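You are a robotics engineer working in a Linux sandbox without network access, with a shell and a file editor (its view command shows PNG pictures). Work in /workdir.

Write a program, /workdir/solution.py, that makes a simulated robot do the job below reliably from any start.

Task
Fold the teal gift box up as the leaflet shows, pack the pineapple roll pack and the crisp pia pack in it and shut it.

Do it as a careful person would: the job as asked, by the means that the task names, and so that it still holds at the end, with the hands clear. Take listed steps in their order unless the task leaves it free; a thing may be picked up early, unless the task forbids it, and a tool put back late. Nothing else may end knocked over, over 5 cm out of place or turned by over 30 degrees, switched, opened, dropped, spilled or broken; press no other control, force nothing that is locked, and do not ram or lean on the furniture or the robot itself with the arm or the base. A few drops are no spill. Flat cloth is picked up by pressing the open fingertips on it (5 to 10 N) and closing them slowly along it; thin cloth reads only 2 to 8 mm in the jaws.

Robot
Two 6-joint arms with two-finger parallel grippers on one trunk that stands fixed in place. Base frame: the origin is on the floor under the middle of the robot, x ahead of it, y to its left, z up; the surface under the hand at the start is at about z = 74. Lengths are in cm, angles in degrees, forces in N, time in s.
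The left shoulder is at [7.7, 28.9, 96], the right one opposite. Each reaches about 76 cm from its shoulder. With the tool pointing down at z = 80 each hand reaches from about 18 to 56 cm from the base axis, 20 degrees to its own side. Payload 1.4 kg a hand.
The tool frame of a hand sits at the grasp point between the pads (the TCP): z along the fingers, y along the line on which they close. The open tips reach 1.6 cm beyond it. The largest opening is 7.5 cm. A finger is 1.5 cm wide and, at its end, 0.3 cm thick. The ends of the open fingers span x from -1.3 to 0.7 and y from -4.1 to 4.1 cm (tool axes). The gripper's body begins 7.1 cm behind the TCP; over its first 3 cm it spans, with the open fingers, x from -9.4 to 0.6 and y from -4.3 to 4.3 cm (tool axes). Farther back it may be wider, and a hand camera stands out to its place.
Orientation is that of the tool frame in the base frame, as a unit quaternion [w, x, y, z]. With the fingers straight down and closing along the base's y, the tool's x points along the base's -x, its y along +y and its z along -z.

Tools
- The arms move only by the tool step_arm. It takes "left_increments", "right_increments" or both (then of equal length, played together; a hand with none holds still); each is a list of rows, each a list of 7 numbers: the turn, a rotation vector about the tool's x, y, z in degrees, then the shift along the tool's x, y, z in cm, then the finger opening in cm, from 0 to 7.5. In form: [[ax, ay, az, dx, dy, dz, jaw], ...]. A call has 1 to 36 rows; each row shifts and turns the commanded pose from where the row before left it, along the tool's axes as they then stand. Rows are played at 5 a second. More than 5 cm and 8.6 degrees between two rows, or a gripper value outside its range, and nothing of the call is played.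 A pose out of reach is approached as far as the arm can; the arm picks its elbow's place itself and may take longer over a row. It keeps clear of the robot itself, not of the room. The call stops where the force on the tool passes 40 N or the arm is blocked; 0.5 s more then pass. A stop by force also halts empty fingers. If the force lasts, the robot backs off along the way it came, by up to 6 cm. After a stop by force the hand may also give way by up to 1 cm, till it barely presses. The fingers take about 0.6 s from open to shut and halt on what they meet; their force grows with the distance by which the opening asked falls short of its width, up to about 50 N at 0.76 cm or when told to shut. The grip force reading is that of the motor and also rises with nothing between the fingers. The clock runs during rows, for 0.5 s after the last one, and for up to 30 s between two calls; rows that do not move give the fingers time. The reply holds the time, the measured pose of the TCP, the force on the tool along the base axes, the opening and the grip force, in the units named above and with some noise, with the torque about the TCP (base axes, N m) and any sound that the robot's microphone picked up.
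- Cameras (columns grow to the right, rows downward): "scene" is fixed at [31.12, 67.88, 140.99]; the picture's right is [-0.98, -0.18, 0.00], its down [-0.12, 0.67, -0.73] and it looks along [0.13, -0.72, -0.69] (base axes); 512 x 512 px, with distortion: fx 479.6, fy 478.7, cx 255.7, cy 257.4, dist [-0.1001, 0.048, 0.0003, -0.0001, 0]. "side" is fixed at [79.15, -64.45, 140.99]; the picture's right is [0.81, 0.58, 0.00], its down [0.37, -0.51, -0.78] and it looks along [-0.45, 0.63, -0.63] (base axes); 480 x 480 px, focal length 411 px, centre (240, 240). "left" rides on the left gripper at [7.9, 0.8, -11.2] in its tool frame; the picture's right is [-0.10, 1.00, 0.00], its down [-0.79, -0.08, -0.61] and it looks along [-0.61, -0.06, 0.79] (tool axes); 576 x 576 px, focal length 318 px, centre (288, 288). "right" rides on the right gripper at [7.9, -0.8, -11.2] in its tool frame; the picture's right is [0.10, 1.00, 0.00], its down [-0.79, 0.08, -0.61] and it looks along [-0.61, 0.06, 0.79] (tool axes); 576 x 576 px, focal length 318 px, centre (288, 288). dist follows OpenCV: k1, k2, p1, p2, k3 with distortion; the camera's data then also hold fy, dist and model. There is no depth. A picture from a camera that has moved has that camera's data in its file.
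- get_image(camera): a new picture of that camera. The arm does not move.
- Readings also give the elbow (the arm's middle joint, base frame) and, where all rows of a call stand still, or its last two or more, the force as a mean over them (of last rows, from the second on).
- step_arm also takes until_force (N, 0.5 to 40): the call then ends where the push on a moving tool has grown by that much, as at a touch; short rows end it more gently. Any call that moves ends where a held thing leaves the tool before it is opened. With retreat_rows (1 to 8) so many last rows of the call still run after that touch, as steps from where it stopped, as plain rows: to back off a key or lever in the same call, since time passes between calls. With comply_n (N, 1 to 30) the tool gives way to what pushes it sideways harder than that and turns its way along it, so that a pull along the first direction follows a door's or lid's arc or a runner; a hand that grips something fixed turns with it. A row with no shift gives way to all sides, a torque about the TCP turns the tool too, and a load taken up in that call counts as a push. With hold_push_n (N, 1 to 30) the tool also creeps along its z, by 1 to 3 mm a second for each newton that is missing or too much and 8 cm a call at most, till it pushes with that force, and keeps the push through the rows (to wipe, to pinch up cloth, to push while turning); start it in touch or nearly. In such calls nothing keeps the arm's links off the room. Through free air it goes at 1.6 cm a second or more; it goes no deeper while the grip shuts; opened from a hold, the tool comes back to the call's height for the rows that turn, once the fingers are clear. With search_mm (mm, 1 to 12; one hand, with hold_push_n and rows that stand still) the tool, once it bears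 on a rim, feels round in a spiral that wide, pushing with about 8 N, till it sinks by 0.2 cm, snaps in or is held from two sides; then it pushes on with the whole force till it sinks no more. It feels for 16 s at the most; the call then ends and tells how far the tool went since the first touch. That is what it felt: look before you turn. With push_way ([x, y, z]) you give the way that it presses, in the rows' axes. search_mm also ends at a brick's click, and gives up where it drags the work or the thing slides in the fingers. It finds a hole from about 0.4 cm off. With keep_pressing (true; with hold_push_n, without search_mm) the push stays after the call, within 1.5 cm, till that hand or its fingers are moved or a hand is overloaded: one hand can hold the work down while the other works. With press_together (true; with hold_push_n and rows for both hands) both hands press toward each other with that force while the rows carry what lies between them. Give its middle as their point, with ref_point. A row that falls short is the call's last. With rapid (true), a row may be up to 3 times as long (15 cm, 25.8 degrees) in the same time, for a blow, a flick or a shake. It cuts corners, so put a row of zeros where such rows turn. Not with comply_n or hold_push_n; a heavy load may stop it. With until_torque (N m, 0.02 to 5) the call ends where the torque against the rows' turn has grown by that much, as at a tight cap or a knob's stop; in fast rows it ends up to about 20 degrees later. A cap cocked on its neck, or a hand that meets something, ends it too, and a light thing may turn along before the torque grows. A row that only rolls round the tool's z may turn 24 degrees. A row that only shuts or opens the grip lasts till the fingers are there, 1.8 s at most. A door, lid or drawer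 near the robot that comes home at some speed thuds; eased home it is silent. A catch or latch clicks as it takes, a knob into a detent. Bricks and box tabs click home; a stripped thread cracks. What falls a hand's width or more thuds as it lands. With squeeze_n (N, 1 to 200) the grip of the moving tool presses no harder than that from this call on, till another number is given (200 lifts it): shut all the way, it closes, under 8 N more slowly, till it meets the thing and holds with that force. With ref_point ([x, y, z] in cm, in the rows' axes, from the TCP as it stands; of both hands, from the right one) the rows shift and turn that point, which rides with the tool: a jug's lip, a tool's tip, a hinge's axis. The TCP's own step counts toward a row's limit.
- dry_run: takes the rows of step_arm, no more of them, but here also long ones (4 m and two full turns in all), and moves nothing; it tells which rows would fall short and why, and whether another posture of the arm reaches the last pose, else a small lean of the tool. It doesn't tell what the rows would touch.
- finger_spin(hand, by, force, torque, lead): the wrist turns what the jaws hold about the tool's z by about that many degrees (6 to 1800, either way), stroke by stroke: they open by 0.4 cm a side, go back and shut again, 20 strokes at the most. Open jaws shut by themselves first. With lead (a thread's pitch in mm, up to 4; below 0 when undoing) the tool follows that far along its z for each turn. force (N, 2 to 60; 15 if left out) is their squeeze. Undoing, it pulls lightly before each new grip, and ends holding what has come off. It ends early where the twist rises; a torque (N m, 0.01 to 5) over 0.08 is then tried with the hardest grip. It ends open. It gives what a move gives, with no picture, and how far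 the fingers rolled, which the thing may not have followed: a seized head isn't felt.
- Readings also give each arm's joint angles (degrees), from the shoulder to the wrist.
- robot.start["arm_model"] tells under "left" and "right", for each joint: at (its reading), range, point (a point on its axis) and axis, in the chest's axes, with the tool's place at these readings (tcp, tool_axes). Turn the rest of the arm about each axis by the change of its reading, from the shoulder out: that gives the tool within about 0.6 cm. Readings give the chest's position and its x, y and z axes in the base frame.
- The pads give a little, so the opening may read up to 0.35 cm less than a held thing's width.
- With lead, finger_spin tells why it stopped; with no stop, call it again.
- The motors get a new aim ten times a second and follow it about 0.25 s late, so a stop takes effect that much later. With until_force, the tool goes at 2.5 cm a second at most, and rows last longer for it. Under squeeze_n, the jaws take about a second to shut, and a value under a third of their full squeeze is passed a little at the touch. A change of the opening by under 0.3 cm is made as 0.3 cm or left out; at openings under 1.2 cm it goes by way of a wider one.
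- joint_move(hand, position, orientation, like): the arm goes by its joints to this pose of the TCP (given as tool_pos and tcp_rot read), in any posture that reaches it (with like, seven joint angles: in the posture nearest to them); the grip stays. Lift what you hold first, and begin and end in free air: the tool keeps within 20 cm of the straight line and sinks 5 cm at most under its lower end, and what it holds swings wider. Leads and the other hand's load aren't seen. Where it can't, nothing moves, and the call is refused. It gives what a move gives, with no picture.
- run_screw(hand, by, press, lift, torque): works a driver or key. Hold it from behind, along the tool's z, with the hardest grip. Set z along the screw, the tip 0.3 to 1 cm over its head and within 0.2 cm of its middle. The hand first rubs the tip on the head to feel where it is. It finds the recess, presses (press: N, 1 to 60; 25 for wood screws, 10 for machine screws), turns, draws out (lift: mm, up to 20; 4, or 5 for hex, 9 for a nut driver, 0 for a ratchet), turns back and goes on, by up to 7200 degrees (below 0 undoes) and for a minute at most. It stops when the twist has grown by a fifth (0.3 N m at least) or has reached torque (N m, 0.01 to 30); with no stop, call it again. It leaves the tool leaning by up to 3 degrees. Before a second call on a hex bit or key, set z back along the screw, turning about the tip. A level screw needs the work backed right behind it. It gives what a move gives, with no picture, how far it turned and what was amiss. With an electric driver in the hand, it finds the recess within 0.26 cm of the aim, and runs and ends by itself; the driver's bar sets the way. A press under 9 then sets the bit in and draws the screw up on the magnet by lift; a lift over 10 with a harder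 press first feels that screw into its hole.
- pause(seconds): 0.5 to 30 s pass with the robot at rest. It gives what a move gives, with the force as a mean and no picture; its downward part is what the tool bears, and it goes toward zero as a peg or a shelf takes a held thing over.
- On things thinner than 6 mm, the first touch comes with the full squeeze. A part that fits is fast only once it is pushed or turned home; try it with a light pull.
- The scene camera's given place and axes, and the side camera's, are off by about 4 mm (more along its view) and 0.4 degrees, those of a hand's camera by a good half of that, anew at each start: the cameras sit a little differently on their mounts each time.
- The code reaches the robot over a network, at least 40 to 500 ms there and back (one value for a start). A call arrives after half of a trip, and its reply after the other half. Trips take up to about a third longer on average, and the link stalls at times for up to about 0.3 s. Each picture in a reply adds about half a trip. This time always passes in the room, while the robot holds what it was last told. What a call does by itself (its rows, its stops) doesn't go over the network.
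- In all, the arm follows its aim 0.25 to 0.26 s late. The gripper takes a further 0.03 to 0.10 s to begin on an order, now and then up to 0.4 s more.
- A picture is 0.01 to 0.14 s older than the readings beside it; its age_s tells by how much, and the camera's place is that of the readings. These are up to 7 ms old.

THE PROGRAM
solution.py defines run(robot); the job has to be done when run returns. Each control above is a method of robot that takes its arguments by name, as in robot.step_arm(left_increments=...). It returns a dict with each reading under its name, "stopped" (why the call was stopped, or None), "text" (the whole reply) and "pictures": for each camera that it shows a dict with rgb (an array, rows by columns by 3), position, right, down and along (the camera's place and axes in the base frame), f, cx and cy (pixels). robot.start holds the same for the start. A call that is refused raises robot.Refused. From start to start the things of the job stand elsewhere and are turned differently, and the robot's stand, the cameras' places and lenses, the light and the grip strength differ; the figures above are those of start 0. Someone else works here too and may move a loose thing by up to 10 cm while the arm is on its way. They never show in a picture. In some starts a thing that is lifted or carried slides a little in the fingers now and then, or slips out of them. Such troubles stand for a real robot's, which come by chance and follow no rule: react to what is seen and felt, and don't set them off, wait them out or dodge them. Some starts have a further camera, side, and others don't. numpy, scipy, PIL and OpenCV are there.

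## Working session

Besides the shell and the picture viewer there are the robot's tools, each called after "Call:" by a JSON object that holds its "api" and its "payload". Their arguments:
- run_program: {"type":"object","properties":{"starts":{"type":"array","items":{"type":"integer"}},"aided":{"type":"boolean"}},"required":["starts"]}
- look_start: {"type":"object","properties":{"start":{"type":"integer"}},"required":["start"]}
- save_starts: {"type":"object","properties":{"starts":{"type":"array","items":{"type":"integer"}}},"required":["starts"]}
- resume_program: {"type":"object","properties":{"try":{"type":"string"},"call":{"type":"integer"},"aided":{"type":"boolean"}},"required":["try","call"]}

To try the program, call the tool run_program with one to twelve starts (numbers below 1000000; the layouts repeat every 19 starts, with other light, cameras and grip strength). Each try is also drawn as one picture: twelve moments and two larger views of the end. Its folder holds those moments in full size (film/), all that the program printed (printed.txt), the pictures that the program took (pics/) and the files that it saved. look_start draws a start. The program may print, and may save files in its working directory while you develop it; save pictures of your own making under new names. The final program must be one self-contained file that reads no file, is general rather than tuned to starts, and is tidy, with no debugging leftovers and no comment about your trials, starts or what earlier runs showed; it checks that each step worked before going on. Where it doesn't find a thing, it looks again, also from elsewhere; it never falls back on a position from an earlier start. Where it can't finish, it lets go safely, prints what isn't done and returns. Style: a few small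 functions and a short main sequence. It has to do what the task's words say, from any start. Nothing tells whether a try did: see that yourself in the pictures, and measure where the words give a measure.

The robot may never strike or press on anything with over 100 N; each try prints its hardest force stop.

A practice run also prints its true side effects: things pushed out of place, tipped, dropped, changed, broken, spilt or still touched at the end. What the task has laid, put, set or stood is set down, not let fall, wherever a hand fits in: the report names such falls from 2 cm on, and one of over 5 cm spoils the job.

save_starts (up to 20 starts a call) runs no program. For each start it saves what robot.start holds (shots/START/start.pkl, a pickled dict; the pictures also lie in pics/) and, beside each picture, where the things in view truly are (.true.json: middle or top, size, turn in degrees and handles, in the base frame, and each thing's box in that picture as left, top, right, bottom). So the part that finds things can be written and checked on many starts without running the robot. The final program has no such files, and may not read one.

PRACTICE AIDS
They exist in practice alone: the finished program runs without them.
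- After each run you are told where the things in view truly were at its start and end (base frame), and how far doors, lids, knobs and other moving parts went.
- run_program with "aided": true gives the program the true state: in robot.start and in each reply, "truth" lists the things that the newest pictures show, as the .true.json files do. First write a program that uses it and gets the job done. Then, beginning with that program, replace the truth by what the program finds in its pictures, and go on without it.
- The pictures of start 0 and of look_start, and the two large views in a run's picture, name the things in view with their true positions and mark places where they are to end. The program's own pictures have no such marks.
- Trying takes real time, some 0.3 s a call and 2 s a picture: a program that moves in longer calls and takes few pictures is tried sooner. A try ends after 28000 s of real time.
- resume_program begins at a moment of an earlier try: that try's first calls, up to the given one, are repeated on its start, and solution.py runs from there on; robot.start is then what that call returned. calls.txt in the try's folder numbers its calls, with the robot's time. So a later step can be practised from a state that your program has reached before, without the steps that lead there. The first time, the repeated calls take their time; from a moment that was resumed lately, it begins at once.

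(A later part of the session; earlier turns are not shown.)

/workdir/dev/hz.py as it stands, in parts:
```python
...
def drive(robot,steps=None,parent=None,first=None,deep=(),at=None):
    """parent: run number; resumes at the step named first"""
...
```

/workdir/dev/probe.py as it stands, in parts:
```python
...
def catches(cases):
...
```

```bash
cd /workdir; tail -22 runs/160_start146/log.txt | sed -E 's/(LT|LI|RT|RI)=\S+ //g' | cut -c1-130; ls runs/160_start146/pics | tail -22 | tr '\n' ' '; dev/py - <<'EOF'
import glob,cv2,numpy as np
F=sorted(glob.glob('/workdir/runs/160_start146/pics/*.png'))[-20:-4]
rows=[]
for k in 0,1,3:
    r=[]
    for f in F[4*k+1:4*k+4]:
        im=cv2.imread(f)
        if 'side' in f: im=im[160:310,140:290]
        else: im=im[100:420,128:448]
        r.append(cv2.resize(im,(440,440),interpolation=cv2.INTER_CUBIC))
    rows.append(np.hstack(r))
cv2.imwrite('/tmp/a.png',(255*(np.vstack(rows)/255)**.6).astype(np.uint8))
EOF
```

```text
  640 969.3 steady>hold_front:637 R at [-5.4 -1.9  4.8] err [0.1 0.1 0.3] w 3.60/0.0 F [-2. -2.  2.] gap 0.7
  641 970.2 steady>hold_front:638 R at [-5.4 -1.9  4.7] err [0.1 0.1 0.2] w 3.60/0.0 F [-2. -2.  2.] gap 0.7
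  642 971.8 steady>hold_front:639 R at [-5.5 -1.9  4.6] err [0.  0.1 0.1] w 1.70/0.1 F [-3. -2.  2.] gap 0.7
#643 steady>hold_front:640 [43.4 -0.6  1.3] d[ 0.2 -0.3  0.3] q0.91 lid=6. LW=95/92 RW=93. tk=103.
  647 978.9  L at [-0.2  2.4 12.4] err [ 0.2  0.4 -0.4] w 4.42/1.7 F [4. 0. 3.] gap 1.4
  648 979.9  L at [-0.4  2.2 12.4] err [ 0.1  0.2 -0.4] w 4.42/1.6 F [5. 0. 2.] gap 1.4
  649 980.9  L at [-0.3  2.1 12.5] err [ 0.1  0.1 -0.3] w 4.43/1.8 F [1. 1. 0.] gap 1.4
  650 982.2 back_off:78 L at [-0.1  2.1 12.6] err [0.2 0.  0.1] w 5.95/1.3 F [-1.  1.  0.] gap 0.2
  651 983.8 back_off:78 L at [-0.1  5.3 17.3] err [0.6 0.  0.4] w 7.45/0.0 F [ 0. -0. -2.] gap 1.0
  652 986.4 back_off>withdraw:59 L at [-9.1 25.7 23.1] err [-0.2 -0.1  0.1] w 7.45/0.1 F [-0. -1. -2.] gap 1.0
  653 987.8 back_off:78 R at [-5.6 -1.8  4.6] err [ 0. -0.  0.] w 3.20/0.0 F [ 1.  0. -2.] gap 0.2
  654 989.4 back_off:78 R at [-6.7 -5.1  9.2] err [ 0.2 -0.1  0.4] w 4.71/0.0 F [ 2.  2. -0.] gap 0.6
  655 992.3 back_off>withdraw:59 R at [-10.1 -24.3  23. ] err [-0.1 -0.1  0. ] w 7.50/0.0 F [-4.  1. -1.] gap 0.5
#656  [43.4 -0.8  1.9] d[ 0.3 -0.4 -0.1] q0.77 lid=16/13 LW=95/92 RW=94. tk=72.
#660  [43.4 -0.8  2. ] d[ 0.3 -0.4 -0. ] q0.77 lid=16/13 LW=95/92 RW=94. tk=72.
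#664  [43.4 -0.8  2. ] d[ 0.3 -0.4 -0. ] q0.77 lid=16/13 LW=95/92 RW=94. tk=72.
  668 998.6 catch_tuck:679 L at [ 2.2  1.9 18.6] err [ 0.2 -0.1  0.1] w 5.75/0.0 F [-5.  3. -1.] gap 0.6
  669 1002.2 catch_tuck:685 L at [ 0.4  2.  15.8] err [-0.1  0.  -0.5] w 5.75/0.4 F [ 3. -1.  1.] gap 0.6
#670 catch_tuck:687 [43.5 -0.8  1.8] d[ 0.4 -0.4 -0.2] q0.81 lid=20/18 LW=95/92 RW=94. tk=91.
  674 1007.0  L at [ 1.  12.2 20.8] err [ 0.3  0.2 -0.5] w 7.45/0.1 F [-0. -0. -2.] gap 1.9
  675 1009.6 withdraw:59 L at [-8.8 25.9 23. ] err [-0.2 -0.2  0. ] w 7.45/0.0 F [ 3. -0.  1.] gap 0.8
== end after call 675 t=1009.6
774_right.json 774_right.png 775_left.json 775_left.png 776_side.json 776_side.png 777_scene.json 777_scene.png 778_right.json 778_right.png 779_left.json 779_left.png 780_side.json 780_side.png 783_scene.json 783_scene.png 784_right.json 784_right.png 785_left.json 785_left.png 786_side.json 786_side.png 
```

View /tmp/a.png

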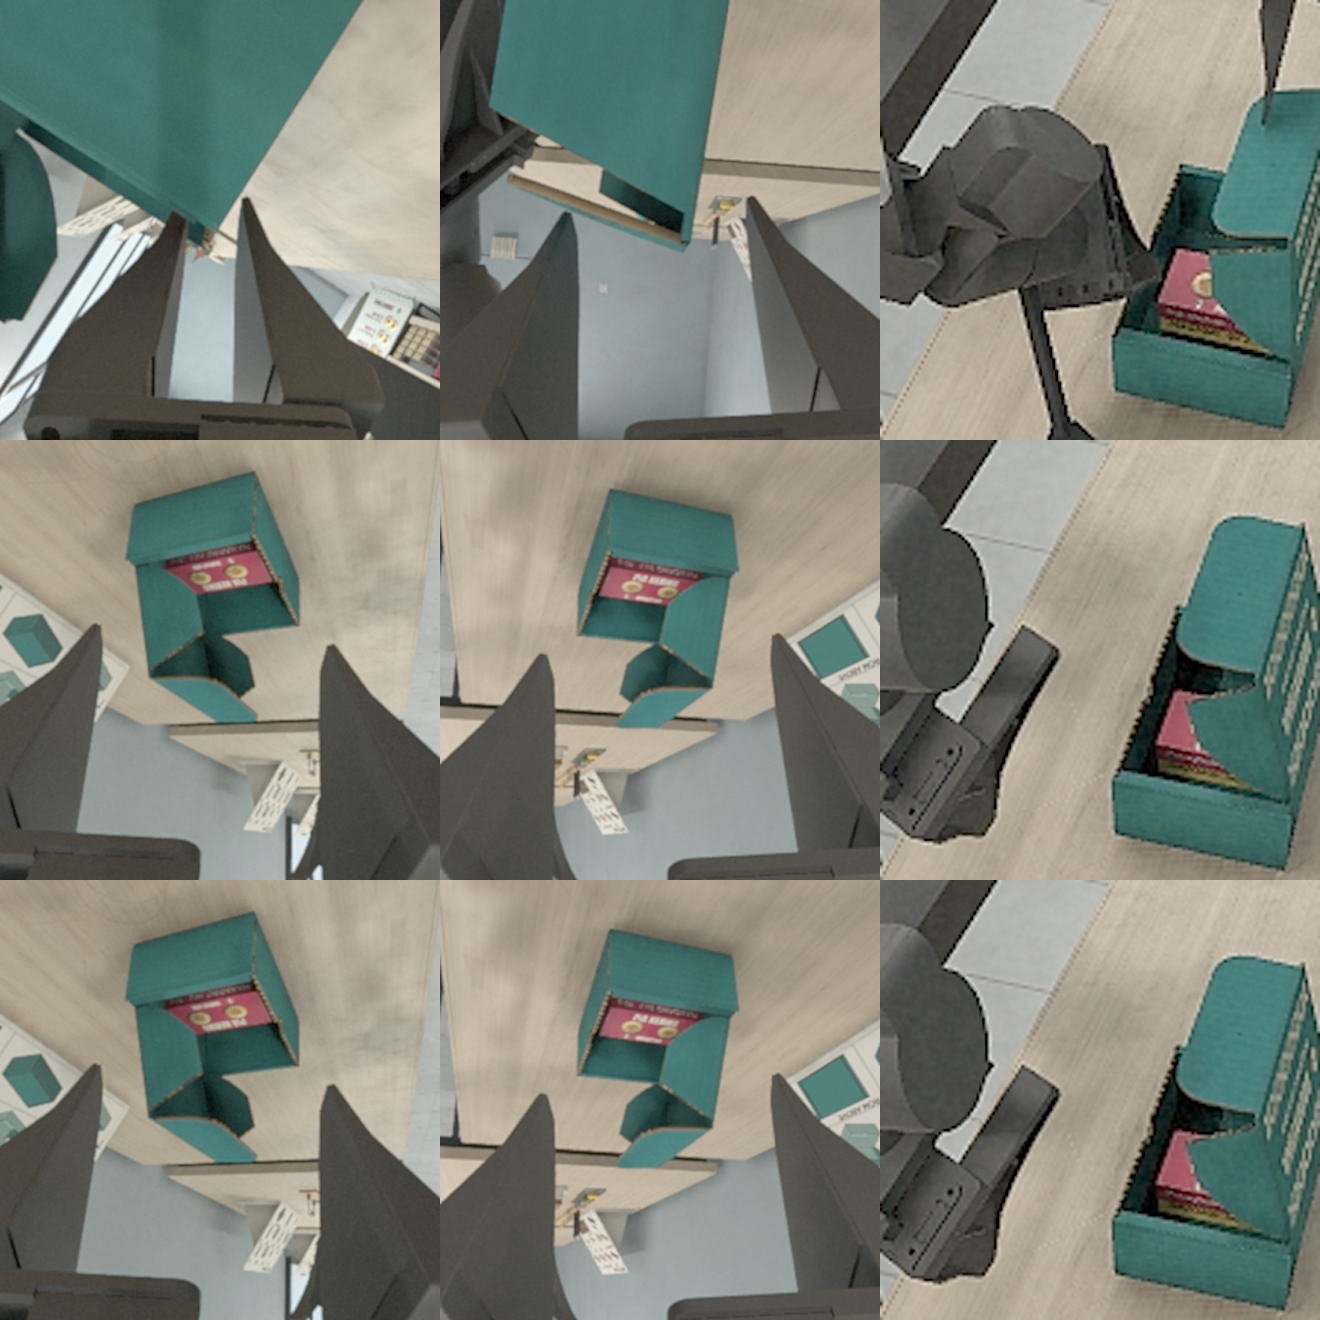

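```bash
cd /workdir; cat > solution.py <<'EOF'
import sys; sys.path.insert(0,'/workdir/dev')
import hz, probe
def run(robot): hz.drive(robot,probe.catches([('new',0,0,28),('slow',0,0)]), parent='156', first='close_box')
EOF
```

```text
(no output)
```

Call:
{"api": "resume_program", "payload": {"try": "155_start146", "call": 662, "aided": true}}

```text
start 146: the program ran to its end; ended at 1041 s after 102 calls; force stops 0; side effects: none; picture: runs/161_start146/film.png
truly, at the start (base frame, cm): teal gift box middle [39.0, 6.1, 74.1], turned -84.0 degrees; pineapple roll pack middle [51.3, 38.8, 74.9], turned 54.0 degrees; teal gift box inside top [39.4, 6.1, 74.3], turned -84.0 degrees; crisp pia pack middle [45.7, -29.1, 74.9], turned -45.0 degrees; teal gift box right front ear middle [31.3, -5.4, 74.1], turned to -0.0 degrees (shut 90.0, open 0.0); teal gift box right wall top middle [40.5, -8.6, 74.1], turned to 0.0 degrees (shut 90.0, open 0.0); teal gift box right inner wall middle [40.9, -11.9, 74.1], turned to 0.0 degrees (shut 90.0, open 0.0); teal gift box right outer wall middle [40.2, -5.2, 74.1], turned to -0.0 degrees (shut 90.0, open 0.0); teal gift box left front ear middle [29.1, 15.8, 74.1], turned to -0.0 degrees (shut 90.0, open 0.0); teal gift box left outer wall middle [37.8, 17.4, 74.1], turned to -0.0 degrees (shut 90.0, open 0.0); teal gift box front wall middle [30.1, 5.2, 74.1], turned to 0.0 degrees (shut 90.0, open 0.0); teal gift box left wall top middle [37.5, 20.8, 74.1], turned to 0.0 degrees (shut 90.0, open 0.0); teal gift box left inner wall middle [37.1, 24.1, 74.1], turned to 0.0 degrees (shut 90.0, open 0.0); teal gift box right back ear middle [48.9, -3.6, 74.1], turned to 0.0 degrees (shut 90.0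, open 0.0); teal gift box left back ear middle [46.7, 17.6, 74.1], turned to 0.0 degrees (shut 90.0, open 0.0); teal gift box back wall middle [47.9, 7.0, 74.1], turned to -0.0 degrees (shut 90.0, open 0.0)
truly, at the end (base frame, cm): teal gift box middle [44.4, -0.7, 74.1], turned -87.0 degrees; pineapple roll pack middle [44.8, -0.5, 75.2], turned 3.0 degrees; teal gift box inside top [44.8, -0.7, 74.3], turned -87.0 degrees; crisp pia pack middle [44.8, -1.0, 77.0], turned 3.0 degrees; teal gift box right lid wing middle [47.6, -7.6, 85.7], turned to 93.8 degrees (shut 90.0, open 0.0); teal gift box left lid wing middle [46.9, 6.5, 85.7], turned to 92.3 degrees (shut 90.0, open 0.0); teal gift box right wall top middle [44.8, -8.8, 80.3], turned to 85.2 degrees (shut 90.0, open 0.0); teal gift box left wall top middle [44.0, 7.3, 80.3], turned to 82.5 degrees (shut 90.0, open 0.0); teal gift box tuck flap middle [46.0, -0.7, 92.1], turned to 71.1 degrees (shut 90.0, open 0.0); teal gift box right outer wall middle [44.9, -9.1, 77.2], turned to 89.6 degrees (shut 90.0, open 0.0); teal gift box left outer wall middle [44.0, 7.6, 77.2], turned to 89.6 degrees (shut 90.0, open 0.0); teal gift box left inner wall middle [44.1, 6.9, 77.3], turned to 96.7 degrees (shut 90.0, open 0.0); teal gift box lid middle [49.5, -0.5, 85.9], turned to 7.9 degrees (shut 90.0, open 0.0); teal gift box front wall middle [38.5, -1.0, 77.2], turned to 89.7 degrees (shut 90.0, open 0.0); teal gift box back wall middle [50.3, -0.4, 77.2], turned to 90.5 degrees (shut 90.0, open 0.0)
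truly, parts that move: teal gift box right front ear turns from 90 (shut) to 0 (open) degrees: -0 at the start, -0 to -0 on the way, -0 at the end; teal gift box right wall top turns from 90 (shut) to 0 (open) degrees: 0 at the start, 0 to 85.2 on the way, 85.2 at the end; teal gift box right inner wall turns from 90 (shut) to 0 (open) degrees: 0 at the start, 0 to 94.1 on the way, 94.1 at the end; teal gift box right outer wall turns from 90 (shut) to 0 (open) degrees: -0 at the start, -0 to 89.6 on the way, 89.6 at the end; teal gift box left front ear turns from 90 (shut) to 0 (open) degrees: -0 at the start, -0 to 89.5 on the way, 89.5 at the end; teal gift box left outer wall turns from 90 (shut) to 0 (open) degrees: -0 at the start, -0 to 89.6 on the way, 89.6 at the end; teal gift box front wall turns from 90 (shut) to 0 (open) degrees: 0 at the start, 0 to 89.7 on the way, 89.7 at the end; teal gift box left wall top turns from 90 (shut) to 0 (open) degrees: 0 at the start, 0 to 82.5 on the way, 82.5 at the end
new left 0 right 0 from [-1.  4.] moved [ 1.6 -1.  -0.5] lid/tuck 8 98 tip [ 3.8  3.3 16.5]
slow left 0 right 0 from [11. 71.] moved [ 0.9 -0.5  1.8] lid/tuck 12 100 tip [ 3.8  2.6 16.2]
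```

```bash
cd /workdir; tail -16 runs/161_start146/log.txt | sed -E 's/(LT|LI|RT|RI)=\S+ //g' | cut -c1-130; dev/py - <<'EOF'
import glob,cv2,numpy as np
F=sorted(glob.glob('/workdir/runs/161_start146/pics/*.png'))[-20:-4]
rows=[]
for k in 0,2:
    r=[]
    for f in F[4*k+1:4*k+4]:
        im=cv2.imread(f)
        if 'side' in f: im=im[160:290,200:330]
        else: im=im[140:400,158:418]
        r.append(cv2.resize(im,(440,440),interpolation=cv2.INTER_CUBIC))
    rows.append(np.hstack(r))
cv2.imwrite('/tmp/a.png',(255*(np.vstack(rows)/255)**.6).astype(np.uint8))
EOF
```

```text
  679 1018.2 catch_tuck:679 L at [ 4.2  2.  17.8] err [ 0.2 -0.   0.1] w 5.85/0.1 F [-5.  2. -1.] gap 0.6
  680 1020.2 catch_tuck:682 L at [ 4.5  2.2 16.8] err [0.2 0.2 0.4] w 5.86/1.1 F [-1. -0.  6.] gap 3.0
  681 1021.6 catch_tuck:683 R at [ 2.3 -4.8 17. ] err [-0.  -0.   0.1] w 0.22/59.2 F [-2.  0. -1.] gap 1.0
  682 1023.0 catch_tuck:683 R at [ 2.3 -4.8 16.7] err [-0.1  0.  -0.3] w 1.62/0.1 F [ 2.  0. -4.] gap 0.5
      true [44.4 -0.5  3.   0. ] F=90 B=90 LO=90 RO=90 lid=10 LW=92 RW=94 tk=98
  687 1024.7 catch_tuck:683 R at [ 1.9 -6.4 16.6] err [-0.2 -0.1 -0.4] w 1.62/0.7 F [ 2.  3. -5.] gap 0.9
      true [44.4 -0.6  3.   0. ] 
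  692 1026.5 catch_tuck:683 R at [ 1.7 -7.9 17. ] err [-0.1 -0.1 -0. ] w 1.62/0.0 F [ 2.  1. -2.] gap 0.6
      true [44.4 -0.7  3.   0. ] LFe=90 tk=99
  697 1028.4 catch_tuck:683 R at [ 1.2 -9.8 17.2] err [-0.2 -0.1  0.1] w 1.62/0.0 F [ 2.  2. -2.] gap 0.5
      true [44.4 -0.7  3.   0. ] 
  702 1034.1 catch_tuck>withdraw:59 R at [-10.4 -24.2  23.1] err [-0.2 -0.   0.1] w 7.50/0.0 F [-3.  2. -2.] gap 0.5
#703 catch_tuck:687 [44.8 -1.1  2.6] d[ 0.4 -0.4 -0.4] q0.83 lid=12. LW=96/92 RW=94. tk=100.
  707 1038.9  L at [ 4.2 12.7 20.8] err [ 0.2  0.3 -0.7] w 7.45/0.2 F [-1.  0. -1.] gap 1.3
  708 1041.3 withdraw:59 L at [-9.9 26.4 23.1] err [-0.3 -0.2  0.1] w 7.45/0.1 F [ 2. -0.  0.] gap 0.7
== end after call 708 t=1041.3
```

View /tmp/a.png

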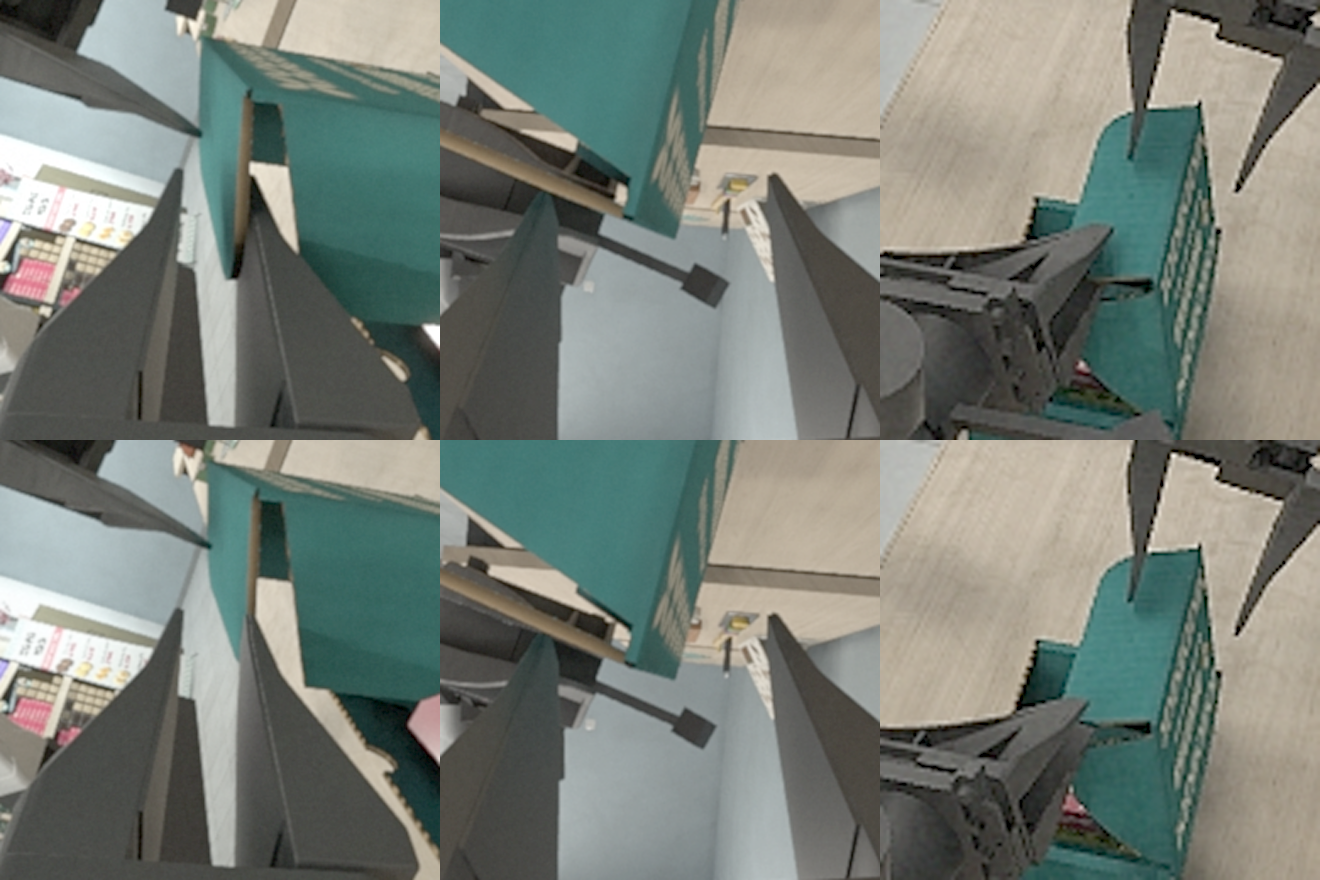

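```bash
cd /workdir && cp dev/merged_155.py solution.py && wc solution.py && diff dev/job.py dev/job_155.py; grep -n "^def " dev/job.py
```

```text
 1455  8624 69134 solution.py
610,618d609
< def leave_tuck(hand):
<     """Let the flap find its place, open the fingers evenly about it and draw them out."""
<     hand.move(hand.goal, rest=3)
<     hand.rebase()
<     hand.grip(1.6)
<     hand.move(hand.goal @ frame(origin=-5 * EZ), step=.7)
<     withdraw(hand)
< 
< 
683c674,676
<         leave_tuck(helper)
---
>         helper.move(moved(helper.goal, z=.5), jaw=1.6, rest=3)
>         helper.move(helper.goal @ frame(origin=-5 * EZ), step=.7)
>         withdraw(helper)
27:def sided(hand, point, heading, pitch, lean=0, aside=0.):
32:def pinch(hand, x, y, slant, off=0.):
39:def crease(length, angle):
44:def easiest(hand, options, poses):
54:def rest_pose(hand):
58:def withdraw(*hands):
66:def clamp(hand, panel, squeeze):
72:def back_off(hand):
83:def insist(box, task, done, action, *hands, tries=4):
99:def survey(box, *hands):
120:def seek_pack(box, colour):
132:def pack_grip(pack, above, along, pitch, lean):
138:def grip_gently(hand, colour):
148:def take_pack(box, hand, colour, pack, grips):
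168:def park_packs(box, left, right):
188:def shift_blank(box, *hands):
219:def pry(box, hand, flap, edge, out, heading, pitch, top, least):
243:def pry_front(box):
253:def set_up(box, left, right):
262:def lift_back(box, hand, helper):
288:def lid_grip(hand, pose, wall, y=5.5, off=0., slant=63):
292:def carry(box, hand, x, within=(1.3, 5)):
315:def lift_flaps(box, left, right):
328:def twist_wall(box, hand, wall, grip, bend, least, leave):
366:def raise_walls(box, left, right):
374:def lean_lid(box, hand, wall):
380:def hold_lid(box, hand, wall):
390:def let_slip(box, hand):
398:def sweep_ear(box, hand, wall):
414:def nudge_front(box, hand):
426:def fold_ears(box, left, right):
445:def of_side(hand, folds):
449:def side_pose(box, hand, y, z, lean, jaw=0, *_):
455:def press_tabs(box, hand, squeeze, lean):
465:def roll_side(box, hand, helper):
500:def fold_sides(box, left, right):
509:def put_pack(box, colour, level):
541:def fill(box, left, right):
552:def on_tuck(box, grip, lid, tuck):
560:def hold_tuck(box, hand, x, y, slant, jaw):
574:def sweep_wing(box, hand, helper):
596:def fold_wings(box, left, right):
601:def bend_tuck(box, hand, lid):
610:def leave_tuck(hand):
619:def lid_point(panel, x, lid, tuck=0, off=.1):
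623:def tucked(box):
627:def front_way(box, hand):
632:def hold_front(box, hand):
643:def back_up(box, hand):
655:def steady(box, hand):
665:def astride(box, lid, tuck, jaw=4.4, off=.1):
671:def catch_tuck(box, hand, helper):
691:def guide_tuck(box, hand, helper):
710:def shut_lid(box, hand, helper):
733:def close_box(box, left, right):
742:def run(robot):
```

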